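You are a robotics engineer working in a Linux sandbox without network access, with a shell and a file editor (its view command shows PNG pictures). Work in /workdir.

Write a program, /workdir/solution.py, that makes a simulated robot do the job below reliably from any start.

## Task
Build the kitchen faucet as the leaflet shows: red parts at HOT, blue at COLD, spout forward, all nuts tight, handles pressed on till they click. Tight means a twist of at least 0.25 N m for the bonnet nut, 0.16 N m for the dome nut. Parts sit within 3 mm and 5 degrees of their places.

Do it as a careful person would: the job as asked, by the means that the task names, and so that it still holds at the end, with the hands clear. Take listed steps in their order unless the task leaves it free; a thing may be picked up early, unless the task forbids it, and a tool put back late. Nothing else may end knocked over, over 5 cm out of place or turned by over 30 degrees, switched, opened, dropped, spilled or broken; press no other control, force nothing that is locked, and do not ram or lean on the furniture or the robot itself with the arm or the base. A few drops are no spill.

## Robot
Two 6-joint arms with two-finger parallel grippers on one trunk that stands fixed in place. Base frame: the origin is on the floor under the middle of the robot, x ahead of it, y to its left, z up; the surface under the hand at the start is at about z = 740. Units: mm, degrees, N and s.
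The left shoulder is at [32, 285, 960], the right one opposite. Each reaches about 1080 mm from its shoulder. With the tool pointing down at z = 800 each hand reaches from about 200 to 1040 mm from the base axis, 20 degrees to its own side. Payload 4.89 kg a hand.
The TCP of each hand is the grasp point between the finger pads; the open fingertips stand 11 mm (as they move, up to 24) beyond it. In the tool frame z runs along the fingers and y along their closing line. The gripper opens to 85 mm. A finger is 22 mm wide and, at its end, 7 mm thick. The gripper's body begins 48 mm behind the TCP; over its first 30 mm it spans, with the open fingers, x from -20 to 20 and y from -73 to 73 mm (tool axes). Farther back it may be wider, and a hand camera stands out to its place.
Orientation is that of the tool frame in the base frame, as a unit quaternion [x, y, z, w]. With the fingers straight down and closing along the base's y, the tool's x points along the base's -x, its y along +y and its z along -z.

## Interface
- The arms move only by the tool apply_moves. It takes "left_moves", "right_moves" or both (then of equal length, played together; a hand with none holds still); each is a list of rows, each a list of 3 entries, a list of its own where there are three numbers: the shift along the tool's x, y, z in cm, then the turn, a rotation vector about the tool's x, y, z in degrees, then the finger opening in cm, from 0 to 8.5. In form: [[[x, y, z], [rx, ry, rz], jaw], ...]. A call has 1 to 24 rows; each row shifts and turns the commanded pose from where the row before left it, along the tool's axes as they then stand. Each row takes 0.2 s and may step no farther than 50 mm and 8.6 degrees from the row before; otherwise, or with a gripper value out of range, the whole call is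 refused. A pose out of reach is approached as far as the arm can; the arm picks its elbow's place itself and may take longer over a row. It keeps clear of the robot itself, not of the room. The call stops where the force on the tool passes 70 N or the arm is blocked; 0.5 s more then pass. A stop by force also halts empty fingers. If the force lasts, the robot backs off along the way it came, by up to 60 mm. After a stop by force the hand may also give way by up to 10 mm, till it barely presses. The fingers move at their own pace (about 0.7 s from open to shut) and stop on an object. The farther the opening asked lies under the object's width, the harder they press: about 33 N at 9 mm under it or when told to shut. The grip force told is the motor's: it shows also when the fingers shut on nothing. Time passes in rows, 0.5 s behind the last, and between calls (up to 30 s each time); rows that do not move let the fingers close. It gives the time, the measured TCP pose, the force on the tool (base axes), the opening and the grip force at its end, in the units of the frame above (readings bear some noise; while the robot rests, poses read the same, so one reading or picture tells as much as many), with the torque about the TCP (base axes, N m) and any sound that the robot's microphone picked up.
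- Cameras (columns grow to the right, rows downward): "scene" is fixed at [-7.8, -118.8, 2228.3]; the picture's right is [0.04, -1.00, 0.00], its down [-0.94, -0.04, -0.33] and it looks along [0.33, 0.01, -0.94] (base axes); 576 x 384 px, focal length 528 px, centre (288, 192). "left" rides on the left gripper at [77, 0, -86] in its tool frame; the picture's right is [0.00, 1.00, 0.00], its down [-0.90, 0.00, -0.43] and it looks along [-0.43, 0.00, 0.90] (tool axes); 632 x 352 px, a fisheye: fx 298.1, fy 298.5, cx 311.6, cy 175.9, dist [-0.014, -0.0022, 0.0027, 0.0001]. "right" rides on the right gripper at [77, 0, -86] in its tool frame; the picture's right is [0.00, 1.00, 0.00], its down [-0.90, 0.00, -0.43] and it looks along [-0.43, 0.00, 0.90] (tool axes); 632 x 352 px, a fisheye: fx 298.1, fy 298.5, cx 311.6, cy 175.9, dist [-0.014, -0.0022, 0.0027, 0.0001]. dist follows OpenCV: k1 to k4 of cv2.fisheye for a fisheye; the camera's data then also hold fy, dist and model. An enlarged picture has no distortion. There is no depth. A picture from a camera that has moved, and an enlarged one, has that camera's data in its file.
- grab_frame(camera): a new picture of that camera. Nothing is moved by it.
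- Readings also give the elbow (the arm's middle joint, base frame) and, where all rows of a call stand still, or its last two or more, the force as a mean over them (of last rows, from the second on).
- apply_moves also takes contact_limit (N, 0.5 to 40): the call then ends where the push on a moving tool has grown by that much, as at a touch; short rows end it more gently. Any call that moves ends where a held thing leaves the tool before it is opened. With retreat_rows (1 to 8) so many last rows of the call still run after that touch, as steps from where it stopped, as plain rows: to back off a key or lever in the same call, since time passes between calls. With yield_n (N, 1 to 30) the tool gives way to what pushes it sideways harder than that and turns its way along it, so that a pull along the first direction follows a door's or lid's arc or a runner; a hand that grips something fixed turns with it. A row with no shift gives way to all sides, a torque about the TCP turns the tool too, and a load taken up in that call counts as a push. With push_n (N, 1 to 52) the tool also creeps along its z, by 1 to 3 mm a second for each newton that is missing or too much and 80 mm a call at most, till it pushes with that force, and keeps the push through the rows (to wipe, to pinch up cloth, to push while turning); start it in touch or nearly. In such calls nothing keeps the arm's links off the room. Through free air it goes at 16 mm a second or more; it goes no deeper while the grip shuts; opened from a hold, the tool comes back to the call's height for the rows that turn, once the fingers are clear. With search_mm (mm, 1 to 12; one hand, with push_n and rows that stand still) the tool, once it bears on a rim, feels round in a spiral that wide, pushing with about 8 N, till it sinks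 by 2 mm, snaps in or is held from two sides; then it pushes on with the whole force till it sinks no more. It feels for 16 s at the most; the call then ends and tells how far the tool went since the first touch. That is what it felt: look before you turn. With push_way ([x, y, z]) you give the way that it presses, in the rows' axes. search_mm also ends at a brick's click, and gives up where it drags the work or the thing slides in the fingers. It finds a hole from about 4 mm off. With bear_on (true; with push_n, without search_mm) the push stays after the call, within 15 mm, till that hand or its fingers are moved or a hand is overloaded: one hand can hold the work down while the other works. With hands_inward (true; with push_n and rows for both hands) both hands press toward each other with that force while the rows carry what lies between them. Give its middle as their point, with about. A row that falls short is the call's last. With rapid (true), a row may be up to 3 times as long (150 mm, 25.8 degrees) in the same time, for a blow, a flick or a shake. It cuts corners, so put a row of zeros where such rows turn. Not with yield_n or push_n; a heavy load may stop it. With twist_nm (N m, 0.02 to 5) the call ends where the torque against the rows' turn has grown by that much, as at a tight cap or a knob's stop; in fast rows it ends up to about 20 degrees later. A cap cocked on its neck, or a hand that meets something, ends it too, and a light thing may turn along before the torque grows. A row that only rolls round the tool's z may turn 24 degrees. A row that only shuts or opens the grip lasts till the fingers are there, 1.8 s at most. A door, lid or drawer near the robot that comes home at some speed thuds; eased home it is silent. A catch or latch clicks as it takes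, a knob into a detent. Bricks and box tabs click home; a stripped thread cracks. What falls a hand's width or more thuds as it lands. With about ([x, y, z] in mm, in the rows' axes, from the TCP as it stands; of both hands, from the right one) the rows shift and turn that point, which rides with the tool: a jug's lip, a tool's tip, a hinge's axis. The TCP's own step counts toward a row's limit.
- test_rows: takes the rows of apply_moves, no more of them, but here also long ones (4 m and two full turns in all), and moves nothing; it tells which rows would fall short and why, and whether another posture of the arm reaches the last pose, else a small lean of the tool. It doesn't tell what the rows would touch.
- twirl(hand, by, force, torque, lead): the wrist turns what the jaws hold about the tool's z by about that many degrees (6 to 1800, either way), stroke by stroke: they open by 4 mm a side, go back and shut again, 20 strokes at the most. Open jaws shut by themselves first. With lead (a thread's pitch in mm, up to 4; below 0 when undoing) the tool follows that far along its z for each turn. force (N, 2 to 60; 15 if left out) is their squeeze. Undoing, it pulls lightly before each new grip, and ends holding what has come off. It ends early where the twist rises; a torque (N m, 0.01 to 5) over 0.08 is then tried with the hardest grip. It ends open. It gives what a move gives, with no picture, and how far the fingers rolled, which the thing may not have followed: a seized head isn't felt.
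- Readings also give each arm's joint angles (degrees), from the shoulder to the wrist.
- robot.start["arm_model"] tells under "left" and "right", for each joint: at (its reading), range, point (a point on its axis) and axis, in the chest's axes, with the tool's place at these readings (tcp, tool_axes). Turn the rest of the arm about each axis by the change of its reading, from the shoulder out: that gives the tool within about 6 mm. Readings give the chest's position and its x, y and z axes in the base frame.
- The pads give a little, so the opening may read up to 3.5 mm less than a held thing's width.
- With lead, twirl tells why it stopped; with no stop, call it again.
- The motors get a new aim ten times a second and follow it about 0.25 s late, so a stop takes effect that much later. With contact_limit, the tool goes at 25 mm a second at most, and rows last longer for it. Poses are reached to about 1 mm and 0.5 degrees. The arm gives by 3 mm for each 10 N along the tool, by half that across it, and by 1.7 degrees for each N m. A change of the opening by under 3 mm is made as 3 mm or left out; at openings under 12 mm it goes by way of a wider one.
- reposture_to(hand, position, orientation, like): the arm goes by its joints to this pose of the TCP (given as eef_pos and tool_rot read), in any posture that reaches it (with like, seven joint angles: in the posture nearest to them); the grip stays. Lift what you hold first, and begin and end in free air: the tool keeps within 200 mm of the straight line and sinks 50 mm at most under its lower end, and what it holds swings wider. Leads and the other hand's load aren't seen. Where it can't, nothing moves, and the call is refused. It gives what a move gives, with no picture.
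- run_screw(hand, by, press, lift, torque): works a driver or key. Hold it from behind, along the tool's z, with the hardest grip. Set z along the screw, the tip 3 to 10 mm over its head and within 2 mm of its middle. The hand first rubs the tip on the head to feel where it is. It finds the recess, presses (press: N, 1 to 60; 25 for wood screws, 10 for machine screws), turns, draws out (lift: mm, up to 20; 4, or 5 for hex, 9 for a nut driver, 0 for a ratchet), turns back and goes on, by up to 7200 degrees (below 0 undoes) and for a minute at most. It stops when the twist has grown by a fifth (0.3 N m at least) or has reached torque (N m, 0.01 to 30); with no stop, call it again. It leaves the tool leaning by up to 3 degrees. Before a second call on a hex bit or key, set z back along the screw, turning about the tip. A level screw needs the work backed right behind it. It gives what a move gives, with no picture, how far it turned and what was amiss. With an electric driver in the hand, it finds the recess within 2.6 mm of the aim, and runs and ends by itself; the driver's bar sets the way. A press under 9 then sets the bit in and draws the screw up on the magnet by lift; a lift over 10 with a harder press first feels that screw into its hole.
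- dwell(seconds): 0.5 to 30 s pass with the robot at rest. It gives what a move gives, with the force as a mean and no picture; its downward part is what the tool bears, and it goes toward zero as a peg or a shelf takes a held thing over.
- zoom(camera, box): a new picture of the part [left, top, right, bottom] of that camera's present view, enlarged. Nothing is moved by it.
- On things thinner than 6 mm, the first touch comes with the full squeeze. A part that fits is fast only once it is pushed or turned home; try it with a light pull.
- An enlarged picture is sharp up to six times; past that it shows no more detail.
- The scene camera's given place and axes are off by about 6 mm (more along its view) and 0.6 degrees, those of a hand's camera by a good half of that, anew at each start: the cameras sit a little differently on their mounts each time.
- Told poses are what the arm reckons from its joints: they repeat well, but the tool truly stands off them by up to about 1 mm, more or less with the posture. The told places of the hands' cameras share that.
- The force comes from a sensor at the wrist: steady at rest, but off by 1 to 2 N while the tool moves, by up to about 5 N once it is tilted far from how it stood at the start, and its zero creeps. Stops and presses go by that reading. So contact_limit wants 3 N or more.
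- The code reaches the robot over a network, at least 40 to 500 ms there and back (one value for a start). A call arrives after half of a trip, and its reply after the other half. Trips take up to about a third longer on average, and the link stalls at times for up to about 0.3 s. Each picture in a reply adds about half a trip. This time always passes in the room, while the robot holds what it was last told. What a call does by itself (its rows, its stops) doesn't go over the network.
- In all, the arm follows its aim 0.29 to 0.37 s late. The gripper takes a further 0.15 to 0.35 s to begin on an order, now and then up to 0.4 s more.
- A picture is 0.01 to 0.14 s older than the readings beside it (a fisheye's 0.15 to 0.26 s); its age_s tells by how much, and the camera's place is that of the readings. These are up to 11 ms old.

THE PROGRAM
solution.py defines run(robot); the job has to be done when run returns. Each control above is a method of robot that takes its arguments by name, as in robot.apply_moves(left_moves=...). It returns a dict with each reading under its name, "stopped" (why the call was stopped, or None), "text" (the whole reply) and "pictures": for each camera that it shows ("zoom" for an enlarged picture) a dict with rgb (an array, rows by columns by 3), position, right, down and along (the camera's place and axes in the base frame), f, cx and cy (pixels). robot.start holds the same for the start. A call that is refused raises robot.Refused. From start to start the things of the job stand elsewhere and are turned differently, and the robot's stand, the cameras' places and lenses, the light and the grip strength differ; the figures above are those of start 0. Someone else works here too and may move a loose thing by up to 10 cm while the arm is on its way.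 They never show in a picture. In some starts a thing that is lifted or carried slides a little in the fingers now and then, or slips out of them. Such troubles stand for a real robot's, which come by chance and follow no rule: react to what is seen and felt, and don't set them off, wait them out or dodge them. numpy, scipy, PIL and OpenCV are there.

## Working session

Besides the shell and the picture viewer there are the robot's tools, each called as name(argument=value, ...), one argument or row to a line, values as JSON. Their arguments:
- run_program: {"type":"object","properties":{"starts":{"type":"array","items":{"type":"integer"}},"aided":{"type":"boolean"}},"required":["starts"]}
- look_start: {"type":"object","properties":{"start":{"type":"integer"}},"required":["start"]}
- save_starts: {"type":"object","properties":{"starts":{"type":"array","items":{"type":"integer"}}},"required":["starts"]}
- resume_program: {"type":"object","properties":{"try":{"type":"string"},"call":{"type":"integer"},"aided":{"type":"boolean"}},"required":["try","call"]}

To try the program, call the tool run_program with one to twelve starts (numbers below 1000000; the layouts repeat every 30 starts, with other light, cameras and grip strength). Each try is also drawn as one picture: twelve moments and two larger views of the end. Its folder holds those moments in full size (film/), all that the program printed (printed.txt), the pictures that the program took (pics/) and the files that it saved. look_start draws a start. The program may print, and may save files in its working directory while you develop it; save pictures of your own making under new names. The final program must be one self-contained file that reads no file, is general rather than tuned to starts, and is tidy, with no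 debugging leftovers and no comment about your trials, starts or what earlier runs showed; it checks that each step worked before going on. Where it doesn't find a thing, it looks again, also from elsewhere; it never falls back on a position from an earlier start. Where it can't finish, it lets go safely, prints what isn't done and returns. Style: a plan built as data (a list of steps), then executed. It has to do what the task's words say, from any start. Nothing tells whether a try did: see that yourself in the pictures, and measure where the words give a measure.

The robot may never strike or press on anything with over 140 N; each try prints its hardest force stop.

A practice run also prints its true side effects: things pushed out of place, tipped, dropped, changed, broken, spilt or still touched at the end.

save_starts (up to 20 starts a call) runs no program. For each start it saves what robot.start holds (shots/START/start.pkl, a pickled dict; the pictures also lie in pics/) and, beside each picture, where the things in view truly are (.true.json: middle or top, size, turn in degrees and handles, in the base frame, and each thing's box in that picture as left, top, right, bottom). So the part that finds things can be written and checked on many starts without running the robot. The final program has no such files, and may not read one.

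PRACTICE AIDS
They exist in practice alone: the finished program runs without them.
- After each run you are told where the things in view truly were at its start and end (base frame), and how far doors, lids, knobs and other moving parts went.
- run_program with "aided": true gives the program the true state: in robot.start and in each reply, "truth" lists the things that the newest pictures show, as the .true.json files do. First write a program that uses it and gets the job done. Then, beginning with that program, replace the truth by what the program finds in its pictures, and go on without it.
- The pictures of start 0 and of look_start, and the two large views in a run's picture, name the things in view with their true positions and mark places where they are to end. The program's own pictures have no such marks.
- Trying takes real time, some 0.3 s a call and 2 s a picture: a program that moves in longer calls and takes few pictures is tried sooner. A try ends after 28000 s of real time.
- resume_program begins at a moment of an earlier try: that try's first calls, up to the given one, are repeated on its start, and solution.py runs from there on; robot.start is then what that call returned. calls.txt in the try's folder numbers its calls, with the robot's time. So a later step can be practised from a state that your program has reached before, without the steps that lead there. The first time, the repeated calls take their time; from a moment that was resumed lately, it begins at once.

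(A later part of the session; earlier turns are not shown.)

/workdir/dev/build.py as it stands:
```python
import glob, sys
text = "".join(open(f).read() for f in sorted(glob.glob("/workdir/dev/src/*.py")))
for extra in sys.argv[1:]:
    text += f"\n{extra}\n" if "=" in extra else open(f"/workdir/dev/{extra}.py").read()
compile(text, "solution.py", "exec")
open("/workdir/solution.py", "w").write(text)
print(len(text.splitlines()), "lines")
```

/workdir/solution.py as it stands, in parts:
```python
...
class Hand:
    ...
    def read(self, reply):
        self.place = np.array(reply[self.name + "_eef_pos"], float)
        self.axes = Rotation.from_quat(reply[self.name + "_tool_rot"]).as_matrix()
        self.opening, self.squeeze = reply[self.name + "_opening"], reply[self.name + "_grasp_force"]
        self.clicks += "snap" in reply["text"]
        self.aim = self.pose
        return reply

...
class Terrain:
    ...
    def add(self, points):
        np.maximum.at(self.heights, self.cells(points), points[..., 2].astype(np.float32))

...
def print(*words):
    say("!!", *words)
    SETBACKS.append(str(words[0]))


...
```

run_program(
  starts=[170,171,172,173,174,175,176,179],
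  aided=true,
)

```text
start 170: the program ran to its end; ended at 1760 s after 786 calls; force stops 0; side effects: none; picture: runs/036_start170/film.png
truly, at the start (base frame, mm): faucet body middle [483.0, -42.0, 789.0], turned 115.0 degrees; seat washer middle [312.0, 113.0, 743.0], turned -126.0 degrees; hot cartridge middle [266.0, -374.0, 763.0], turned -123.0 degrees; valve cover middle [317.0, 221.0, 758.0], turned 123.0 degrees; seat washer middle [305.0, -2.0, 746.0], turned -25.0 degrees; cold cartridge middle [283.0, 376.0, 763.0], turned 163.0 degrees; valve cover middle [485.0, -284.0, 758.0], turned -80.0 degrees; slip ring middle [266.0, -55.0, 757.0], turned -88.0 degrees; swing spout middle [476.0, -481.0, 766.0], turned -169.0 degrees; slip ring middle [269.0, -125.0, 757.0], turned -88.0 degrees; bonnet nut middle [470.0, 185.0, 747.0], turned -46.0 degrees; hot handle middle [301.0, -295.0, 753.0], turned -80.0 degrees; bonnet nut middle [406.0, -265.0, 747.0], turned -74.0 degrees; cold handle middle [247.0, 133.0, 753.0], turned 48.0 degrees; dome nut middle [494.0, 305.0, 751.0], turned -145.0 degrees; leaflet middle [736.0, -85.0, 873.0], turned -90.0 degrees
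truly, at the end (base frame, mm): faucet body middle [483.0, -42.0, 789.0], turned 115.0 degrees; seat washer middle [441.0, 49.0, 797.0], turned -135.0 degrees; hot cartridge middle [525.0, -132.0, 823.0], turned -98.0 degrees; valve cover middle [441.0, 49.0, 808.0], turned 105.0 degrees; seat washer middle [525.0, -133.0, 797.0], turned -34.0 degrees; cold cartridge middle [441.0, 49.0, 823.0], turned 116.0 degrees; valve cover middle [526.0, -132.0, 808.0], turned -127.0 degrees; slip ring middle [482.0, -42.0, 792.0], turned -81.0 degrees; swing spout middle [555.0, -9.0, 830.0], turned 115.0 degrees; slip ring middle [483.0, -41.0, 827.0], turned -96.0 degrees; bonnet nut middle [441.0, 49.0, 812.0], turned -68.0 degrees; hot handle middle [525.0, -132.0, 845.0], turned -55.0 degrees; bonnet nut middle [525.0, -133.0, 812.0], turned -71.0 degrees; cold handle middle [441.0, 49.0, 845.0], turned 29.0 degrees; dome nut middle [483.0, -42.0, 840.0], turned -179.0 degrees; spout rest middle [433.0, -445.0, 763.0], turned -86.0 degrees
1 setbacks; The faucet is built.; real 2488 cpu 189 MB 461

start 171: the program ran to its end; ended at 1353 s after 754 calls; force stops 0; side effects: none; picture: runs/036_start171/film.png
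truly, at the start (base frame, mm): faucet body middle [504.0, -32.0, 789.0], turned -89.0 degrees; seat washer middle [318.0, -217.0, 743.0], turned 89.0 degrees; hot cartridge middle [400.0, -387.0, 763.0], turned 135.0 degrees; valve cover middle [460.0, 386.0, 758.0], turned 38.0 degrees; seat washer middle [381.0, -54.0, 749.0], turned 169.0 degrees; cold cartridge middle [547.0, 183.0, 763.0], turned -109.0 degrees; valve cover middle [577.0, -260.0, 758.0], turned -136.0 degrees; slip ring middle [356.0, 18.0, 757.0], turned -93.0 degrees; swing spout middle [676.0, -474.0, 755.0], turned 10.0 degrees; slip ring middle [353.0, -52.0, 757.0], turned -93.0 degrees; bonnet nut middle [451.0, 208.0, 747.0], turned 3.0 degrees; hot handle middle [309.0, -414.0, 753.0], turned -75.0 degrees; bonnet nut middle [473.0, -307.0, 747.0], turned 38.0 degrees; cold handle middle [350.0, 177.0, 753.0], turned 60.0 degrees; dome nut middle [681.0, 314.0, 751.0], turned 120.0 degrees; spout rest middle [632.0, -379.0, 763.0], turned -81.0 degrees
truly, at the end (base frame, mm): faucet body middle [504.0, -32.0, 789.0], turned -89.0 degrees; seat washer middle [505.0, -132.0, 797.0], turned 95.0 degrees; hot cartridge middle [503.0, 68.0, 823.0], turned -170.0 degrees; valve cover middle [504.0, 68.0, 808.0], turned 68.0 degrees; seat washer middle [502.0, 67.0, 797.0], turned 174.0 degrees; cold cartridge middle [505.0, -132.0, 823.0], turned -139.0 degrees; valve cover middle [505.0, -132.0, 808.0], turned -120.0 degrees; slip ring middle [504.0, -32.0, 827.0], turned -103.0 degrees; swing spout middle [425.0, -34.0, 830.0], turned -89.0 degrees; slip ring middle [505.0, -32.0, 792.0], turned -79.0 degrees; bonnet nut middle [503.0, 68.0, 812.0], turned -23.0 degrees; hot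 handle middle [503.0, 68.0, 845.0], turned -9.0 degrees; bonnet nut middle [505.0, -132.0, 812.0], turned 46.0 degrees; cold handle middle [505.0, -132.0, 845.0], turned 46.0 degrees; dome nut middle [504.0, -32.0, 840.0], turned 95.0 degrees; spout rest middle [632.0, -379.0, 763.0], turned -81.0 degrees
0 setbacks; The faucet is built.; real 2087 cpu 165 MB 466

start 172: the program ran to its end; ended at 1280 s after 696 calls; force stops 0; side effects: none; picture: runs/036_start172/film.png
truly, at the start (base frame, mm): faucet body middle [570.0, 9.0, 789.0], turned -96.0 degrees; seat washer middle [289.0, -152.0, 750.0], turned -19.0 degrees; hot cartridge middle [425.0, -233.0, 763.0], turned 86.0 degrees; valve cover middle [579.0, 242.0, 758.0], turned -13.0 degrees; seat washer middle [389.0, -111.0, 743.0], turned 97.0 degrees; cold cartridge middle [426.0, 146.0, 763.0], turned -87.0 degrees; valve cover middle [479.0, -350.0, 758.0], turned 27.0 degrees; slip ring middle [309.0, 20.0, 757.0], turned -99.0 degrees; swing spout middle [587.0, -478.0, 772.0], turned -119.0 degrees; slip ring middle [298.0, -49.0, 757.0], turned -99.0 degrees; bonnet nut middle [400.0, 233.0, 747.0], turned -72.0 degrees; hot handle middle [323.0, -371.0, 753.0], turned 158.0 degrees; bonnet nut middle [598.0, -245.0, 747.0], turned -28.0 degrees; cold handle middle [312.0, 169.0, 753.0], turned -179.0 degrees; dome nut middle [653.0, 244.0, 751.0], turned -159.0 degrees; leaflet middle [779.0, -132.0, 873.0], turned -91.0 degrees
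truly, at the end (base frame, mm): faucet body middle [570.0, 10.0, 789.0], turned -96.0 degrees; seat washer middle [560.0, -90.0, 797.0], turned -68.0 degrees; hot cartridge middle [581.0, 109.0, 823.0], turned 110.0 degrees; valve cover middle [581.0, 109.0, 808.0], turned -44.0 degrees; seat washer middle [580.0, 109.0, 797.0], turned 115.0 degrees; cold cartridge middle [561.0, -90.0, 823.0], turned -108.0 degrees; valve cover middle [561.0, -89.0, 808.0], turned 81.0 degrees; slip ring middle [571.0, 9.0, 792.0], turned -88.0 degrees; swing spout middle [491.0, 17.0, 830.0], turned -95.0 degrees; slip ring middle [571.0, 9.0, 827.0], turned -125.0 degrees; bonnet nut middle [580.0, 109.0, 812.0], turned -91.0 degrees; hot handle middle [581.0, 109.0, 845.0], turned -156.0 degrees; bonnet nut middle [561.0, -90.0, 812.0], turned -28.0 degrees; cold handle middle [561.0, -90.0, 845.0], turned 175.0 degrees; dome nut middle [570.0, 10.0, 840.0], turned -177.0 degrees; spout rest middle [510.0, -445.0, 763.0], turned -93.0 degrees
0 setbacks; The faucet is built.; real 2095 cpu 152 MB 465

start 173: the program ran to its end; ended at 1330 s after 687 calls; force stops 0; side effects: none; picture: runs/036_start173/film.png
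truly, at the start (base frame, mm): faucet body middle [537.0, -84.0, 789.0], turned -85.0 degrees; seat washer middle [342.0, 60.0, 743.0], turned -46.0 degrees; hot cartridge middle [436.0, -507.0, 763.0], turned -39.0 degrees; valve cover middle [572.0, 300.0, 758.0], turned -158.0 degrees; seat washer middle [567.0, -364.0, 743.0], turned 118.0 degrees; cold cartridge middle [421.0, 331.0, 763.0], turned -22.0 degrees; valve cover middle [651.0, -348.0, 758.0], turned -101.0 degrees; slip ring middle [349.0, -124.0, 757.0], turned -86.0 degrees; swing spout middle [617.0, -554.0, 772.0], turned 107.0 degrees; slip ring middle [354.0, -194.0, 757.0], turned -86.0 degrees; bonnet nut middle [404.0, 68.0, 747.0], turned -103.0 degrees; hot handle middle [386.0, -388.0, 753.0], turned 159.0 degrees; bonnet nut middle [514.0, -323.0, 747.0], turned -14.0 degrees; cold handle middle [401.0, 168.0, 753.0], turned -137.0 degrees; dome nut middle [534.0, 189.0, 751.0], turned 70.0 degrees; spout rest middle [692.0, -499.0, 763.0], turned -125.0 degrees
truly, at the end (base frame, mm): faucet body middle [537.0, -84.0, 789.0], turned -85.0 degrees; seat washer middle [528.0, 16.0, 797.0], turned -54.0 degrees; hot cartridge middle [529.0, 15.0, 823.0], turned 22.0 degrees; valve cover middle [529.0, 16.0, 808.0], turned 177.0 degrees; seat washer middle [547.0, -184.0, 797.0], turned 137.0 degrees; cold cartridge middle [547.0, -184.0, 823.0], turned -79.0 degrees; valve cover middle [547.0, -184.0, 808.0], turned -66.0 degrees; slip ring middle [538.0, -85.0, 792.0], turned -91.0 degrees; swing spout middle [458.0, -93.0, 830.0], turned -84.0 degrees; slip ring middle [536.0, -84.0, 827.0], turned -84.0 degrees; bonnet nut middle [528.0, 15.0, 812.0], turned -111.0 degrees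; hot handle middle [529.0, 15.0, 845.0], turned -146.0 degrees; bonnet nut middle [546.0, -184.0, 812.0], turned -59.0 degrees; cold handle middle [547.0, -184.0, 845.0], turned -160.0 degrees; dome nut middle [537.0, -84.0, 840.0], turned 52.0 degrees; spout rest middle [692.0, -499.0, 763.0], turned -125.0 degrees
0 setbacks; The faucet is built.; real 2017 cpu 146 MB 457

start 174: the program ran to its end; ended at 1892 s after 1100 calls; force stops 0; side effects: none; picture: runs/036_start174/film.png
truly, at the start (base frame, mm): faucet body middle [536.0, 110.0, 789.0], turned -87.0 degrees; seat washer middle [389.0, 269.0, 743.0], turned -29.0 degrees; hot cartridge middle [556.0, -121.0, 763.0], turned 114.0 degrees; valve cover middle [544.0, 354.0, 758.0], turned 9.0 degrees; seat washer middle [328.0, -95.0, 758.0], turned -43.0 degrees; cold cartridge middle [456.0, 523.0, 763.0], turned 65.0 degrees; valve cover middle [438.0, -139.0, 758.0], turned -168.0 degrees; slip ring middle [323.0, 140.0, 757.0], turned -86.0 degrees; swing spout middle [535.0, -300.0, 762.0], turned -18.0 degrees; slip ring middle [328.0, 70.0, 757.0], turned -86.0 degrees; bonnet nut middle [470.0, 338.0, 747.0], turned 165.0 degrees; hot handle middle [291.0, -267.0, 753.0], turned -110.0 degrees; bonnet nut middle [344.0, -90.0, 747.0], turned -133.0 degrees; cold handle middle [304.0, 315.0, 753.0], turned -16.0 degrees; dome nut middle [438.0, 462.0, 751.0], turned 28.0 degrees; spout rest middle [528.0, -285.0, 763.0], turned -101.0 degrees
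truly, at the end (base frame, mm): faucet body middle [536.0, 110.0, 789.0], turned -87.0 degrees; seat washer middle [531.0, 210.0, 797.0], turned -45.0 degrees; hot cartridge middle [532.0, 210.0, 823.0], turned 146.0 degrees; valve cover middle [532.0, 211.0, 808.0], turned -64.0 degrees; seat washer middle [541.0, 10.0, 797.0], turned -48.0 degrees; cold cartridge middle [541.0, 10.0, 823.0], turned 8.0 degrees; valve cover middle [542.0, 10.0, 808.0], turned 150.0 degrees; slip ring middle [535.0, 110.0, 827.0], turned -87.0 degrees; swing spout middle [457.0, 107.0, 830.0], turned -88.0 degrees; slip ring middle [537.0, 110.0, 792.0], turned -68.0 degrees; bonnet nut middle [531.0, 210.0, 812.0], turned 142.0 degrees; hot handle middle [532.0, 210.0, 845.0], turned -77.0 degrees; bonnet nut middle [541.0, 10.0, 812.0], turned -143.0 degrees; cold handle middle [541.0, 10.0, 845.0], turned -56.0 degrees; dome nut middle [536.0, 110.0, 840.0], turned -7.0 degrees; spout rest middle [528.0, -285.0, 763.0], turned -101.0 degrees
2 setbacks; The faucet is built.; real 2730 cpu 363 MB 478

start 175: the program ran to its end; ended at 1486 s after 768 calls; force stops 0; side effects: none; picture: runs/036_start175/film.png
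truly, at the start (base frame, mm): faucet body middle [705.0, -82.0, 789.0], turned -95.0 degrees; seat washer middle [617.0, 196.0, 743.0], turned -32.0 degrees; hot cartridge middle [480.0, -432.0, 763.0], turned -5.0 degrees; valve cover middle [632.0, 345.0, 758.0], turned -147.0 degrees; seat washer middle [499.0, -247.0, 743.0], turned -127.0 degrees; cold cartridge middle [534.0, -47.0, 763.0], turned 4.0 degrees; valve cover middle [651.0, -299.0, 758.0], turned 11.0 degrees; slip ring middle [438.0, 4.0, 757.0], turned -85.0 degrees; swing spout middle [815.0, -511.0, 755.0], turned 42.0 degrees; slip ring middle [444.0, -65.0, 757.0], turned -85.0 degrees; bonnet nut middle [685.0, 168.0, 747.0], turned -138.0 degrees; hot handle middle [465.0, -361.0, 753.0], turned 17.0 degrees; bonnet nut middle [580.0, -295.0, 747.0], turned 93.0 degrees; cold handle middle [542.0, 167.0, 753.0], turned 176.0 degrees; dome nut middle [746.0, 197.0, 751.0], turned -3.0 degrees; spout rest middle [691.0, -525.0, 763.0], turned -72.0 degrees
truly, at the end (base frame, mm): faucet body middle [705.0, -82.0, 789.0], turned -95.0 degrees; seat washer middle [715.0, 18.0, 797.0], turned -39.0 degrees; hot cartridge middle [714.0, 17.0, 823.0], turned 37.0 degrees; valve cover middle [714.0, 17.0, 808.0], turned -167.0 degrees; seat washer middle [696.0, -181.0, 797.0], turned -125.0 degrees; cold cartridge middle [695.0, -181.0, 823.0], turned -17.0 degrees; valve cover middle [696.0, -181.0, 808.0], turned 33.0 degrees; slip ring middle [704.0, -82.0, 827.0], turned -126.0 degrees; swing spout middle [626.0, -74.0, 830.0], turned -96.0 degrees; slip ring middle [706.0, -82.0, 792.0], turned -86.0 degrees; bonnet nut middle [714.0, 18.0, 812.0], turned -151.0 degrees; hot handle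 middle [714.0, 17.0, 845.0], turned 56.0 degrees; bonnet nut middle [696.0, -182.0, 812.0], turned 93.0 degrees; cold handle middle [695.0, -181.0, 845.0], turned 156.0 degrees; dome nut middle [705.0, -82.0, 840.0], turned -19.0 degrees; spout rest middle [691.0, -525.0, 763.0], turned -72.0 degrees
1 setbacks; The faucet is built.; real 2102 cpu 144 MB 472

start 176: the program ran to its end; ended at 1390 s after 721 calls; force stops 0; side effects: none; picture: runs/036_start176/film.png
truly, at the start (base frame, mm): faucet body middle [774.0, 79.0, 789.0], turned -85.0 degrees; seat washer middle [630.0, 245.0, 743.0], turned 58.0 degrees; hot cartridge middle [572.0, -149.0, 763.0], turned 119.0 degrees; valve cover middle [830.0, 436.0, 758.0], turned -104.0 degrees; seat washer middle [800.0, -151.0, 743.0], turned -68.0 degrees; cold cartridge middle [640.0, 424.0, 763.0], turned -67.0 degrees; valve cover middle [631.0, -334.0, 758.0], turned -32.0 degrees; slip ring middle [557.0, 55.0, 757.0], turned -96.0 degrees; swing spout middle [813.0, -335.0, 781.0], turned -158.0 degrees; slip ring middle [550.0, -15.0, 757.0], turned -96.0 degrees; bonnet nut middle [634.0, 328.0, 747.0], turned -74.0 degrees; hot handle middle [667.0, -228.0, 753.0], turned -110.0 degrees; bonnet nut middle [740.0, -138.0, 747.0], turned -108.0 degrees; cold handle middle [640.0, 503.0, 753.0], turned 157.0 degrees; dome nut middle [796.0, 560.0, 751.0], turned 109.0 degrees; spout rest middle [881.0, -291.0, 763.0], turned -95.0 degrees
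truly, at the end (base frame, mm): faucet body middle [773.0, 79.0, 789.0], turned -85.0 degrees; seat washer middle [766.0, 179.0, 797.0], turned 44.0 degrees; hot cartridge middle [765.0, 179.0, 823.0], turned 154.0 degrees; valve cover middle [765.0, 179.0, 808.0], turned -144.0 degrees; seat washer middle [782.0, -20.0, 797.0], turned -55.0 degrees; cold cartridge middle [781.0, -20.0, 823.0], turned -107.0 degrees; valve cover middle [781.0, -21.0, 808.0], turned -162.0 degrees; slip ring middle [774.0, 79.0, 792.0], turned -86.0 degrees; swing spout middle [694.0, 73.0, 830.0], turned -86.0 degrees; slip ring middle [774.0, 79.0, 827.0], turned -85.0 degrees; bonnet nut middle [765.0, 179.0, 812.0], turned -96.0 degrees; hot handle middle [765.0, 179.0, 845.0], turned -78.0 degrees; bonnet nut middle [782.0, -20.0, 812.0], turned -112.0 degrees; cold handle middle [781.0, -20.0, 845.0], turned 117.0 degrees; dome nut middle [773.0, 79.0, 840.0], turned 70.0 degrees
0 setbacks; The faucet is built.; real 2091 cpu 148 MB 456

start 179: the program ran to its end; ended at 1430 s after 726 calls; force stops 0; side effects: none; picture: runs/036_start179/film.png
truly, at the start (base frame, mm): faucet body middle [483.0, -73.0, 789.0], turned -85.0 degrees; seat washer middle [290.0, -48.0, 749.0], turned 3.0 degrees; hot cartridge middle [304.0, -436.0, 763.0], turned 78.0 degrees; valve cover middle [327.0, 338.0, 758.0], turned -170.0 degrees; seat washer middle [298.0, -260.0, 743.0], turned -33.0 degrees; cold cartridge middle [477.0, 148.0, 763.0], turned 55.0 degrees; valve cover middle [634.0, -316.0, 758.0], turned 165.0 degrees; slip ring middle [320.0, -79.0, 757.0], turned -88.0 degrees; swing spout middle [505.0, -534.0, 766.0], turned 120.0 degrees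; slip ring middle [323.0, -149.0, 757.0], turned -88.0 degrees; bonnet nut middle [440.0, 240.0, 747.0], turned 156.0 degrees; hot handle middle [230.0, -272.0, 753.0], turned -80.0 degrees; bonnet nut middle [339.0, -321.0, 747.0], turned 54.0 degrees; cold handle middle [284.0, 258.0, 753.0], turned 78.0 degrees; dome nut middle [583.0, 266.0, 751.0], turned -37.0 degrees; leaflet middle [753.0, 26.0, 873.0], turned -86.0 degrees
truly, at the end (base frame, mm): faucet body middle [483.0, -73.0, 789.0], turned -85.0 degrees; seat washer middle [475.0, 28.0, 797.0], turned -11.0 degrees; valve cover middle [474.0, 27.0, 808.0], turned 150.0 degrees; seat washer middle [490.0, -172.0, 797.0], turned -29.0 degrees; cold cartridge middle [491.0, -172.0, 823.0], turned 29.0 degrees; valve cover middle [491.0, -172.0, 808.0], turned -177.0 degrees; slip ring middle [483.0, -73.0, 792.0], turned -81.0 degrees; swing spout middle [404.0, -80.0, 830.0], turned -85.0 degrees; slip ring middle [483.0, -73.0, 827.0], turned -86.0 degrees; bonnet nut middle [475.0, 27.0, 812.0], turned 106.0 degrees; hot handle middle [474.0, 27.0, 845.0], turned -62.0 degrees; bonnet nut middle [491.0, -172.0, 812.0], turned 68.0 degrees; cold handle middle [491.0, -172.0, 845.0], turned 47.0 degrees; dome nut middle [483.0, -73.0, 840.0], turned -77.0 degrees; spout rest middle [457.0, -480.0, 763.0], turned -65.0 degrees
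0 setbacks; The faucet is built.; real 2271 cpu 159 MB 460
```

```bash
cd /workdir; for s in 170 171 172 173 174 175 176 179; do echo == $s; grep '!!' runs/036_start$s/log.txt | cut -c1-150; done; grep -h 'twirl' runs/036_start17[01]/log.txt | cut -c1-260 | head -8; grep -c heard runs/036_start*/log.txt; grep -h heard runs/036_start*/log.txt | sed -E 's/^\[[^]]*\] *//' | cut -c1-60 | sed -E 's/[0-9.]+/N/g' | sort | uniq -c
```

```text
== 170
[1056s c462] !! mount the cold handle at COLD: the cold handle slipped out of the left hand
[1760s c786] !! The faucet is built.
== 171
[1353s c754] !! The faucet is built.
== 172
[1280s c696] !! The faucet is built.
== 173
[1330s c687] !! The faucet is built.
== 174
[351s c222] !! mount the seat washer at COLD: the seat washer is no longer where it was seen
[1230s c738] !! mount the cold handle at COLD: the cold handle is no longer where it was seen
[1892s c1100] !! The faucet is built.
== 175
[1140s c613] !! mount the dome nut at POST: the dome nut is no longer where it was seen
[1486s c768] !! The faucet is built.
== 176
[1390s c721] !! The faucet is built.
== 179
[1430s c726] !! The faucet is built.
[572s c268]    stop: twirl None fingers rolled: 1060.0 strokes: 7
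[598s c269]    stop: twirl the twist at the wrist rose to the torque asked for fingers rolled: 27.0 strokes: 2
[745s c318]    stop: twirl None fingers rolled: 1010.0 strokes: 7
[782s c319]    stop: twirl the twist at the wrist rose to the torque asked for fingers rolled: 135.0 strokes: 5
[1601s c718]    stop: twirl None fingers rolled: 1030.0 strokes: 7
[1627s c719]    stop: twirl the twist at the wrist rose to the torque asked for fingers rolled: 38.0 strokes: 2
[1701s c755]    stop: twirl the twist at the wrist rose to the torque asked for fingers rolled: 0.0 strokes: 2
[430s c251]    stop: twirl None fingers rolled: 1000.0 strokes: 7
runs/036_start170/log.txt:2
runs/036_start171/log.txt:2
runs/036_start172/log.txt:2
runs/036_start173/log.txt:2
runs/036_start174/log.txt:2
runs/036_start175/log.txt:2
runs/036_start176/log.txt:2
runs/036_start179/log.txt:2
     16 heard: snap
```

View /workdir/runs/036_start174/film.png

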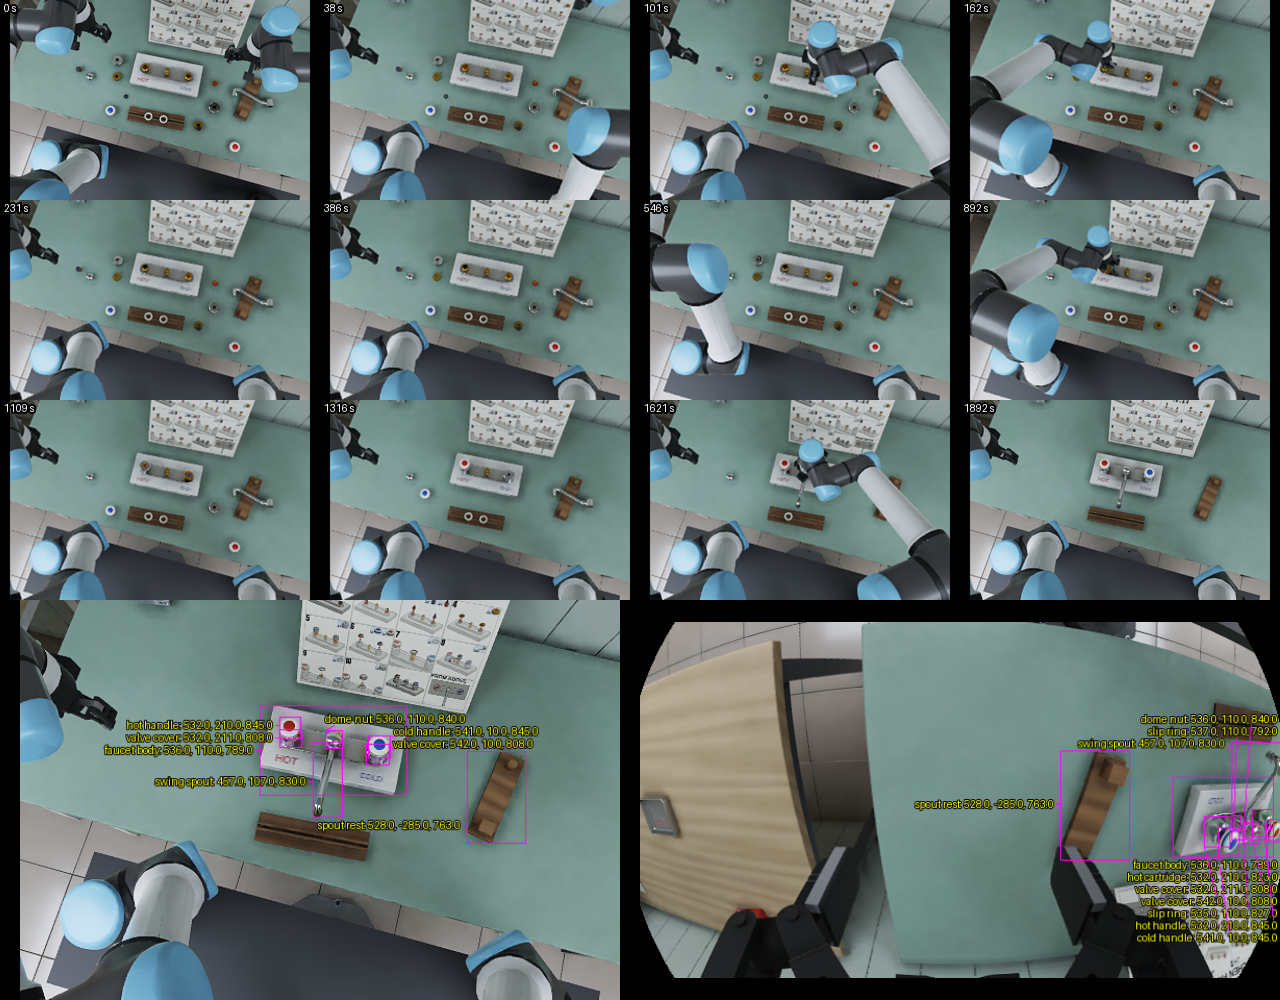

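```bash
cd /workdir; rm -rf /tmp/src_bak13; cp -r dev/src /tmp/src_bak13; python3 dev/build.py; awk 'length>120' solution.py | wc -l; grep -n -i 'truth\|open(\|pickle\|debug\|trace\|start [0-9]\|layout\|trial\|TODO' solution.py; python3 - <<'E'
import ast,re,collections
src=open('/workdir/solution.py').read(); tree=ast.parse(src)
words=collections.Counter(re.findall(r'[A-Za-z_]\w*',src))
names=set()
for n in ast.walk(tree):
    if isinstance(n,(ast.FunctionDef,ast.ClassDef)): names.add(n.name)
    if isinstance(n,ast.Name) and isinstance(n.ctx,ast.Store): names.add(n.id)
    if isinstance(n,ast.Attribute) and isinstance(n.ctx,ast.Store): names.add(n.attr)
    if isinstance(n,ast.arg): names.add(n.arg)
    if isinstance(n,ast.alias): names.add(n.asname or n.name)
print('used once:',[n for n in names if words[n]<2])
# unused locals / args per function
for f in ast.walk(tree):
    if isinstance(f,ast.FunctionDef):
        st={n.id for n in ast.walk(f) if isinstance(n,ast.Name) and isinstance(n.ctx,ast.Store)}|{a.arg for a in f.args.args}
        ld={n.id for n in ast.walk(f) if isinstance(n,ast.Name) and isinstance(n.ctx,ast.Load)}
        if st-ld-{'_','self'}: print(f.name,st-ld-{'_','self'})
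E
grep -n 'print(' solution.py; grep -n '#' solution.py; md5sum solution.py
```

```text
1944 lines
0
used once: ['run', '__post_init__']
1935:            print(f"{title}: {trouble}")
1944:    print("Not done: " + "; ".join(step[0] for step in left_over) if left_over else "The faucet is built.")
30:# ---------------------------------------------------------------- geometry
154:# ---------------------------------------------------------------- pictures
206:# ---------------------------------------------------------------- hands
363:# ---------------------------------------------------------------- shapes and their fit to pictures
584:# ---------------------------------------------------------------- the parts
610:# ---------------------------------------------------------------- the chart of the table
723:# ---------------------------------------------------------------- camera calibration
768:# ---------------------------------------------------------------- what stands where
1103:# ---------------------------------------------------------------- moving about
1265:# ---------------------------------------------------------------- ways to grip and to lie
1456:# ---------------------------------------------------------------- the job
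1475:    # ---- looking
1626:    # ---- handling
1760:    # ---- the steps
1879:# ---------------------------------------------------------------- the plan
1883:TROUBLES = (Setback, ValueError, cv2.error)  # the last two come from a fit that finds nothing in its pictures
9eb2c7bd9ca5a03031cc9b506a0f7e5e  solution.py
```

run_program(
  starts=[210,211,212,213,214,215,216,217],
)

```text
start 210: the program ran to its end; ended at 1429 s after 792 calls; force stops 0; side effects: none; picture: runs/037_start210/film.png
truly, at the start (base frame, mm): faucet body middle [550.0, -6.0, 789.0], turned -92.0 degrees; seat washer middle [649.0, 276.0, 743.0], turned 86.0 degrees; hot cartridge middle [449.0, -298.0, 763.0], turned 36.0 degrees; valve cover middle [539.0, 250.0, 758.0], turned -104.0 degrees; seat washer middle [422.0, -232.0, 743.0], turned -57.0 degrees; cold cartridge middle [433.0, 389.0, 763.0], turned -40.0 degrees; valve cover middle [737.0, -254.0, 758.0], turned 166.0 degrees; slip ring middle [386.0, 95.0, 757.0], turned -90.0 degrees; swing spout middle [669.0, -508.0, 775.0], turned 0.0 degrees; slip ring middle [386.0, 25.0, 757.0], turned -90.0 degrees; bonnet nut middle [386.0, 233.0, 747.0], turned -74.0 degrees; hot handle middle [368.0, -357.0, 753.0], turned -131.0 degrees; bonnet nut middle [356.0, -142.0, 747.0], turned -54.0 degrees; cold handle middle [444.0, 307.0, 753.0], turned -100.0 degrees; dome nut middle [675.0, 350.0, 751.0], turned -85.0 degrees; spout rest middle [620.0, -428.0, 763.0], turned -105.0 degrees
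truly, at the end (base frame, mm): faucet body middle [550.0, -6.0, 789.0], turned -92.0 degrees; seat washer middle [553.0, 93.0, 797.0], turned 66.0 degrees; hot cartridge middle [553.0, 94.0, 823.0], turned 78.0 degrees; valve cover middle [553.0, 94.0, 808.0], turned -151.0 degrees; seat washer middle [548.0, -107.0, 797.0], turned -39.0 degrees; cold cartridge middle [547.0, -106.0, 823.0], turned -87.0 degrees; valve cover middle [546.0, -107.0, 808.0], turned 118.0 degrees; slip ring middle [549.0, -6.0, 827.0], turned -108.0 degrees; swing spout middle [470.0, -6.0, 830.0], turned -90.0 degrees; slip ring middle [550.0, -7.0, 792.0], turned -74.0 degrees; bonnet nut middle [553.0, 94.0, 812.0], turned -97.0 degrees; hot handle middle [553.0, 94.0, 845.0], turned -88.0 degrees; bonnet nut middle [547.0, -106.0, 812.0], turned -71.0 degrees; cold handle middle [547.0, -106.0, 845.0], turned -146.0 degrees; dome nut middle [550.0, -6.0, 840.0], turned -111.0 degrees; spout rest middle [620.0, -428.0, 763.0], turned -105.0 degrees
mount the valve cover at COLD: the valve cover is no longer where it was seen
The faucet is built.

start 211: the program ran to its end; ended at 1355 s after 816 calls; force stops 0; side effects: none; picture: runs/037_start211/film.png
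truly, at the start (base frame, mm): faucet body middle [515.0, 100.0, 789.0], turned -90.0 degrees; seat washer middle [352.0, 426.0, 743.0], turned 96.0 degrees; hot cartridge middle [630.0, -205.0, 763.0], turned 61.0 degrees; valve cover middle [451.0, 528.0, 758.0], turned 106.0 degrees; seat washer middle [516.0, -146.0, 743.0], turned -146.0 degrees; cold cartridge middle [389.0, 101.0, 763.0], turned 150.0 degrees; valve cover middle [660.0, -66.0, 758.0], turned 164.0 degrees; slip ring middle [305.0, 168.0, 757.0], turned -85.0 degrees; swing spout middle [359.0, -317.0, 775.0], turned -72.0 degrees; slip ring middle [311.0, 98.0, 757.0], turned -85.0 degrees; bonnet nut middle [502.0, 357.0, 747.0], turned -47.0 degrees; hot handle middle [335.0, -184.0, 753.0], turned -61.0 degrees; bonnet nut middle [309.0, -78.0, 747.0], turned -133.0 degrees; cold handle middle [421.0, 414.0, 753.0], turned 17.0 degrees; dome nut middle [521.0, 438.0, 751.0], turned 104.0 degrees; leaflet middle [767.0, 207.0, 873.0], turned -78.0 degrees
truly, at the end (base frame, mm): faucet body middle [515.0, 100.0, 789.0], turned -90.0 degrees; seat washer middle [515.0, 201.0, 797.0], turned 23.0 degrees; hot cartridge middle [515.0, 200.0, 823.0], turned 91.0 degrees; valve cover middle [515.0, 201.0, 808.0], turned -118.0 degrees; seat washer middle [516.0, 0.0, 797.0], turned -128.0 degrees; cold cartridge middle [515.0, 0.0, 823.0], turned 150.0 degrees; valve cover middle [516.0, 0.0, 808.0], turned -155.0 degrees; slip ring middle [515.0, 100.0, 827.0], turned -119.0 degrees; swing spout middle [436.0, 100.0, 830.0], turned -90.0 degrees; slip ring middle [516.0, 100.0, 792.0], turned -74.0 degrees; bonnet nut middle [515.0, 200.0, 812.0], turned -74.0 degrees; hot handle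 middle [515.0, 200.0, 845.0], turned -31.0 degrees; bonnet nut middle [515.0, 0.0, 812.0], turned -146.0 degrees; cold handle middle [515.0, 0.0, 845.0], turned -29.0 degrees; dome nut middle [515.0, 100.0, 840.0], turned 64.0 degrees; spout rest middle [460.0, -305.0, 763.0], turned -66.0 degrees
mount the seat washer at HOT: the seat washer slipped out of the left hand
mount the valve cover at COLD: the valve cover slipped out of the right hand
The faucet is built.

start 212: the program ran to its end; ended at 1478 s after 844 calls; force stops 0; side effects: none; picture: runs/037_start212/film.png
truly, at the start (base frame, mm): faucet body middle [544.0, 71.0, 789.0], turned -90.0 degrees; seat washer middle [451.0, 328.0, 743.0], turned -144.0 degrees; hot cartridge middle [363.0, -111.0, 763.0], turned -33.0 degrees; valve cover middle [578.0, 297.0, 758.0], turned -60.0 degrees; seat washer middle [337.0, 176.0, 743.0], turned 167.0 degrees; cold cartridge middle [323.0, 334.0, 763.0], turned -50.0 degrees; valve cover middle [342.0, -179.0, 758.0], turned -32.0 degrees; slip ring middle [370.0, 99.0, 757.0], turned -101.0 degrees; swing spout middle [551.0, -338.0, 766.0], turned -113.0 degrees; slip ring middle [357.0, 31.0, 757.0], turned -101.0 degrees; bonnet nut middle [423.0, 240.0, 747.0], turned -98.0 degrees; hot handle middle [343.0, -343.0, 753.0], turned 12.0 degrees; bonnet nut middle [498.0, -156.0, 747.0], turned -80.0 degrees; cold handle middle [322.0, 263.0, 753.0], turned 76.0 degrees; dome nut middle [562.0, 466.0, 751.0], turned 76.0 degrees; leaflet middle [766.0, 183.0, 873.0], turned -81.0 degrees
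truly, at the end (base frame, mm): faucet body middle [544.0, 71.0, 789.0], turned -90.0 degrees; seat washer middle [544.0, -29.0, 797.0], turned 160.0 degrees; hot cartridge middle [544.0, 171.0, 823.0], turned -7.0 degrees; valve cover middle [545.0, 171.0, 808.0], turned 60.0 degrees; seat washer middle [544.0, 171.0, 797.0], turned 168.0 degrees; cold cartridge middle [544.0, -29.0, 823.0], turned -96.0 degrees; valve cover middle [544.0, -28.0, 808.0], turned 12.0 degrees; slip ring middle [545.0, 71.0, 792.0], turned -106.0 degrees; swing spout middle [465.0, 72.0, 830.0], turned -90.0 degrees; slip ring middle [544.0, 71.0, 827.0], turned -120.0 degrees; bonnet nut middle [544.0, 171.0, 812.0], turned -113.0 degrees; hot handle middle [544.0, 171.0, 845.0], turned 72.0 degrees; bonnet nut middle [544.0, -29.0, 812.0], turned -96.0 degrees; cold handle middle [544.0, -29.0, 845.0], turned 46.0 degrees; dome nut middle [544.0, 71.0, 840.0], turned 35.0 degrees
mount the bonnet nut at COLD: the bonnet nut is no longer where it was seen
mount the bonnet nut at COLD: the bonnet nut slipped out of the right hand
The faucet is built.

start 213: the program ran to its end; ended at 1389 s after 732 calls; force stops 0; side effects: none; picture: runs/037_start213/film.png
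truly, at the start (base frame, mm): faucet body middle [515.0, -50.0, 789.0], turned -90.0 degrees; seat washer middle [388.0, 10.0, 749.0], turned -7.0 degrees; hot cartridge middle [342.0, -334.0, 763.0], turned 176.0 degrees; valve cover middle [680.0, 234.0, 758.0], turned 40.0 degrees; seat washer middle [385.0, 154.0, 747.0], turned 53.0 degrees; cold cartridge middle [462.0, 147.0, 763.0], turned -68.0 degrees; valve cover middle [412.0, -268.0, 758.0], turned 81.0 degrees; slip ring middle [354.0, 59.0, 757.0], turned -86.0 degrees; swing spout middle [521.0, -476.0, 775.0], turned -20.0 degrees; slip ring middle [359.0, -11.0, 757.0], turned -86.0 degrees; bonnet nut middle [485.0, 247.0, 747.0], turned -42.0 degrees; hot handle middle [355.0, -444.0, 753.0], turned 122.0 degrees; bonnet nut middle [348.0, -186.0, 747.0], turned -16.0 degrees; cold handle middle [356.0, 314.0, 753.0], turned -9.0 degrees; dome nut middle [437.0, 359.0, 751.0], turned -91.0 degrees; spout rest middle [595.0, -428.0, 763.0], turned -106.0 degrees
truly, at the end (base frame, mm): faucet body middle [515.0, -50.0, 789.0], turned -90.0 degrees; seat washer middle [514.0, 50.0, 797.0], turned 3.0 degrees; hot cartridge middle [515.0, 51.0, 823.0], turned -139.0 degrees; valve cover middle [516.0, -151.0, 808.0], turned 10.0 degrees; seat washer middle [515.0, -149.0, 797.0], turned 31.0 degrees; cold cartridge middle [515.0, -150.0, 823.0], turned -98.0 degrees; valve cover middle [515.0, 51.0, 808.0], turned 141.0 degrees; slip ring middle [515.0, -50.0, 827.0], turned -90.0 degrees; swing spout middle [436.0, -50.0, 830.0], turned -90.0 degrees; slip ring middle [516.0, -50.0, 792.0], turned -89.0 degrees; bonnet nut middle [515.0, 50.0, 812.0], turned -67.0 degrees; hot handle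 middle [515.0, 51.0, 845.0], turned -179.0 degrees; bonnet nut middle [515.0, -150.0, 812.0], turned -24.0 degrees; cold handle middle [515.0, -150.0, 845.0], turned -51.0 degrees; dome nut middle [515.0, -50.0, 840.0], turned -136.0 degrees; spout rest middle [595.0, -428.0, 763.0], turned -106.0 degrees
The faucet is built.

start 214: the program ran to its end; ended at 1410 s after 754 calls; force stops 0; side effects: none; picture: runs/037_start214/film.png
truly, at the start (base frame, mm): faucet body middle [598.0, -31.0, 789.0], turned -88.0 degrees; seat washer middle [575.0, 169.0, 743.0], turned -144.0 degrees; hot cartridge middle [691.0, -252.0, 763.0], turned 101.0 degrees; valve cover middle [653.0, 205.0, 758.0], turned 169.0 degrees; seat washer middle [453.0, -72.0, 743.0], turned -178.0 degrees; cold cartridge middle [381.0, 373.0, 763.0], turned -108.0 degrees; valve cover middle [343.0, -292.0, 758.0], turned -62.0 degrees; slip ring middle [398.0, 74.0, 757.0], turned -86.0 degrees; swing spout middle [606.0, -357.0, 787.0], turned -112.0 degrees; slip ring middle [403.0, 4.0, 757.0], turned -86.0 degrees; bonnet nut middle [580.0, 205.0, 747.0], turned -103.0 degrees; hot handle middle [352.0, -158.0, 753.0], turned 75.0 degrees; bonnet nut middle [437.0, -191.0, 747.0], turned -8.0 degrees; cold handle middle [376.0, 222.0, 753.0], turned 101.0 degrees; dome nut middle [593.0, 419.0, 751.0], turned -21.0 degrees; washer board middle [400.0, 39.0, 747.0], turned -86.0 degrees
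truly, at the end (base frame, mm): faucet body middle [598.0, -31.0, 789.0], turned -88.0 degrees; seat washer middle [602.0, -131.0, 797.0], turned 175.0 degrees; hot cartridge middle [595.0, 69.0, 823.0], turned 133.0 degrees; valve cover middle [595.0, 69.0, 808.0], turned 156.0 degrees; seat washer middle [595.0, 69.0, 797.0], turned -173.0 degrees; cold cartridge middle [602.0, -131.0, 823.0], turned -171.0 degrees; valve cover middle [602.0, -131.0, 808.0], turned -61.0 degrees; slip ring middle [598.0, -31.0, 827.0], turned -120.0 degrees; swing spout middle [519.0, -32.0, 830.0], turned -90.0 degrees; slip ring middle [599.0, -31.0, 792.0], turned -82.0 degrees; bonnet nut middle [594.0, 69.0, 812.0], turned -119.0 degrees; hot handle middle [595.0, 69.0, 845.0], turned 92.0 degrees; bonnet nut middle [602.0, -131.0, 812.0], turned -17.0 degrees; cold handle middle [602.0, -131.0, 845.0], turned 73.0 degrees; dome nut middle [598.0, -31.0, 840.0], turned -69.0 degrees; spout rest middle [622.0, -325.0, 763.0], turned -95.0 degrees
mount the bonnet nut at COLD: the bonnet nut slipped out of the right hand
The faucet is built.

start 215: the program ran to its end; ended at 1473 s after 844 calls; force stops 0; side effects: none; picture: runs/037_start215/film.png
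truly, at the start (base frame, mm): faucet body middle [460.0, -13.0, 789.0], turned -88.0 degrees; seat washer middle [258.0, -52.0, 754.0], turned -7.0 degrees; hot cartridge middle [516.0, -212.0, 763.0], turned 180.0 degrees; valve cover middle [543.0, 302.0, 758.0], turned -104.0 degrees; seat washer middle [292.0, -395.0, 743.0], turned 177.0 degrees; cold cartridge middle [332.0, 83.0, 763.0], turned 0.0 degrees; valve cover middle [505.0, -289.0, 758.0], turned 88.0 degrees; slip ring middle [239.0, -22.0, 757.0], turned -85.0 degrees; swing spout middle [513.0, -515.0, 774.0], turned -22.0 degrees; slip ring middle [244.0, -92.0, 757.0], turned -85.0 degrees; bonnet nut middle [440.0, 231.0, 747.0], turned 29.0 degrees; hot handle middle [285.0, -318.0, 753.0], turned 98.0 degrees; bonnet nut middle [391.0, -278.0, 747.0], turned -140.0 degrees; cold handle middle [323.0, 347.0, 753.0], turned -147.0 degrees; dome nut middle [390.0, 348.0, 751.0], turned -99.0 degrees; leaflet middle [724.0, -106.0, 873.0], turned -73.0 degrees
truly, at the end (base frame, mm): faucet body middle [460.0, -13.0, 789.0], turned -88.0 degrees; seat washer middle [456.0, 87.0, 797.0], turned 63.0 degrees; hot cartridge middle [456.0, 87.0, 823.0], turned -143.0 degrees; valve cover middle [457.0, 86.0, 808.0], turned -146.0 degrees; seat washer middle [464.0, -113.0, 797.0], turned -140.0 degrees; cold cartridge middle [464.0, -112.0, 823.0], turned -28.0 degrees; valve cover middle [465.0, -112.0, 808.0], turned 135.0 degrees; slip ring middle [461.0, -13.0, 792.0], turned -67.0 degrees; swing spout middle [381.0, -17.0, 830.0], turned -87.0 degrees; slip ring middle [460.0, -13.0, 827.0], turned -117.0 degrees; bonnet nut middle [457.0, 87.0, 812.0], turned -4.0 degrees; hot handle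 middle [456.0, 87.0, 845.0], turned 145.0 degrees; bonnet nut middle [464.0, -113.0, 812.0], turned -131.0 degrees; cold handle middle [464.0, -112.0, 845.0], turned 156.0 degrees; dome nut middle [460.0, -13.0, 840.0], turned -138.0 degrees; spout rest middle [552.0, -422.0, 763.0], turned -98.0 degrees
mount the hot cartridge at HOT: the hot cartridge is no longer where it was seen
mount the cold handle at COLD: the cold handle slipped out of the left hand
The faucet is built.

start 216: the program ran to its end; ended at 1495 s after 774 calls; force stops 0; side effects: none; picture: runs/037_start216/film.png
truly, at the start (base frame, mm): faucet body middle [735.0, 8.0, 789.0], turned -103.0 degrees; seat washer middle [529.0, -228.0, 743.0], turned -119.0 degrees; hot cartridge middle [842.0, -244.0, 763.0], turned -159.0 degrees; valve cover middle [710.0, 394.0, 758.0], turned 119.0 degrees; seat washer middle [752.0, -247.0, 743.0], turned -22.0 degrees; cold cartridge middle [544.0, 192.0, 763.0], turned -95.0 degrees; valve cover middle [766.0, -488.0, 758.0], turned 77.0 degrees; slip ring middle [555.0, 3.0, 757.0], turned -87.0 degrees; swing spout middle [859.0, -312.0, 755.0], turned 168.0 degrees; slip ring middle [559.0, -67.0, 757.0], turned -87.0 degrees; bonnet nut middle [701.0, 225.0, 747.0], turned -77.0 degrees; hot handle middle [606.0, -382.0, 753.0], turned -112.0 degrees; bonnet nut middle [603.0, -285.0, 747.0], turned -125.0 degrees; cold handle middle [602.0, 320.0, 753.0], turned -86.0 degrees; dome nut middle [777.0, 321.0, 751.0], turned -24.0 degrees; spout rest middle [805.0, -379.0, 763.0], turned -83.0 degrees
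truly, at the end (base frame, mm): faucet body middle [735.0, 8.0, 789.0], turned -103.0 degrees; seat washer middle [758.0, 106.0, 797.0], turned -100.0 degrees; hot cartridge middle [758.0, 105.0, 823.0], turned -126.0 degrees; valve cover middle [758.0, 106.0, 808.0], turned -134.0 degrees; seat washer middle [713.0, -88.0, 797.0], turned 6.0 degrees; cold cartridge middle [712.0, -89.0, 823.0], turned -104.0 degrees; valve cover middle [713.0, -89.0, 808.0], turned 78.0 degrees; slip ring middle [736.0, 8.0, 792.0], turned -85.0 degrees; swing spout middle [658.0, 26.0, 830.0], turned -103.0 degrees; slip ring middle [735.0, 9.0, 827.0], turned -102.0 degrees; bonnet nut middle [758.0, 106.0, 812.0], turned -102.0 degrees; hot handle middle [758.0, 105.0, 845.0], turned -80.0 degrees; bonnet nut middle [713.0, -89.0, 812.0], turned -114.0 degrees; cold handle middle [712.0, -89.0, 845.0], turned -114.0 degrees; dome nut middle [735.0, 8.0, 840.0], turned -48.0 degrees
mount the cold cartridge at COLD: the fingers do not hold the cold cartridge
The faucet is built.

start 217: the program ran to its end; ended at 1779 s after 848 calls; force stops 0; side effects: none; picture: runs/037_start217/film.png
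truly, at the start (base frame, mm): faucet body middle [499.0, 100.0, 789.0], turned -88.0 degrees; seat washer middle [299.0, 220.0, 748.0], turned -11.0 degrees; hot cartridge middle [226.0, -80.0, 763.0], turned -169.0 degrees; valve cover middle [639.0, 313.0, 758.0], turned -176.0 degrees; seat washer middle [366.0, 125.0, 747.0], turned 65.0 degrees; cold cartridge middle [314.0, 318.0, 763.0], turned 169.0 degrees; valve cover middle [537.0, -129.0, 758.0], turned 92.0 degrees; slip ring middle [326.0, 123.0, 757.0], turned -89.0 degrees; swing spout middle [527.0, -283.0, 783.0], turned 143.0 degrees; slip ring middle [328.0, 53.0, 757.0], turned -89.0 degrees; bonnet nut middle [402.0, 329.0, 747.0], turned 52.0 degrees; hot handle middle [327.0, -96.0, 753.0], turned -173.0 degrees; bonnet nut middle [400.0, -109.0, 747.0], turned 49.0 degrees; cold handle middle [319.0, 414.0, 753.0], turned 6.0 degrees; dome nut middle [388.0, 526.0, 751.0], turned -58.0 degrees; leaflet middle [739.0, -5.0, 873.0], turned -90.0 degrees
truly, at the end (base frame, mm): faucet body middle [499.0, 100.0, 789.0], turned -88.0 degrees; seat washer middle [503.0, 0.0, 797.0], turned -42.0 degrees; hot cartridge middle [495.0, 200.0, 823.0], turned -119.0 degrees; valve cover middle [495.0, 200.0, 808.0], turned -114.0 degrees; seat washer middle [494.0, 200.0, 797.0], turned 72.0 degrees; cold cartridge middle [503.0, 1.0, 823.0], turned 143.0 degrees; valve cover middle [503.0, 1.0, 808.0], turned 51.0 degrees; slip ring middle [500.0, 100.0, 792.0], turned -88.0 degrees; swing spout middle [420.0, 97.0, 830.0], turned -88.0 degrees; slip ring middle [499.0, 100.0, 827.0], turned -87.0 degrees; bonnet nut middle [495.0, 200.0, 812.0], turned 31.0 degrees; hot handle middle [495.0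, 200.0, 845.0], turned -155.0 degrees; bonnet nut middle [503.0, 0.0, 812.0], turned 43.0 degrees; cold handle middle [503.0, 1.0, 845.0], turned -57.0 degrees; dome nut middle [499.0, 100.0, 840.0], turned -113.0 degrees
mount the seat washer at COLD: the seat washer is no longer where it was seen
mount the valve cover at COLD: the valve cover slipped out of the left hand
The faucet is built.
```

```bash
cd /workdir; md5sum solution.py; cat > dev/ends.py <<'E'
"""ends.py BATCH: the end views of a batch's tries on one sheet"""
import sys, glob
from PIL import Image, ImageDraw
runs = sorted(glob.glob(f'/workdir/runs/{sys.argv[1]}_start*'))
sheet = Image.new('RGB', (1280, 280 * ((len(runs) + 2) // 3)))
for k, run in enumerate(runs):
    last = sorted(f for f in glob.glob(run + '/film/*.png'))
    film = Image.open(run + '/film.png').convert('RGB')
    im = film.crop((20, 600, 620, 1000)).resize((426, 280), Image.LANCZOS)
    ImageDraw.Draw(im).text((4, 4), run[-3:], fill='white')
    sheet.paste(im, (426 * (k % 3), 280 * (k // 3)))
sheet.save('/tmp/ends.png')
E
python3 dev/ends.py 037; ls runs/037_start210 runs/037_start210/film; for s in runs/037_start*; do echo $s $(grep -c -i 'snap' $s/calls.txt) $(grep -c -i 'thud\|crack' $s/calls.txt); done; grep twirl runs/037_start210/calls.txt | cut -c1-200 | head -3
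```

```text
9eb2c7bd9ca5a03031cc9b506a0f7e5e  solution.py
runs/037_start210:
calls.txt
film
film.png
pics
printed.txt
solution.py

runs/037_start210/film:
00_0s.png
01_40s.png
02_85s.png
03_111s.png
04_179s.png
05_257s.png
06_353s.png
07_632s.png
08_876s.png
09_1034s.png
10_1207s.png
11_1429s.png
runs/037_start210 0 0
runs/037_start211 0 0
runs/037_start212 0 0
runs/037_start213 0 0
runs/037_start214 0 0
runs/037_start215 0 0
runs/037_start216 0 0
runs/037_start217 0 0
255 435.4 s twirl
256 461.4 s twirl
305 597.5 s twirl
```

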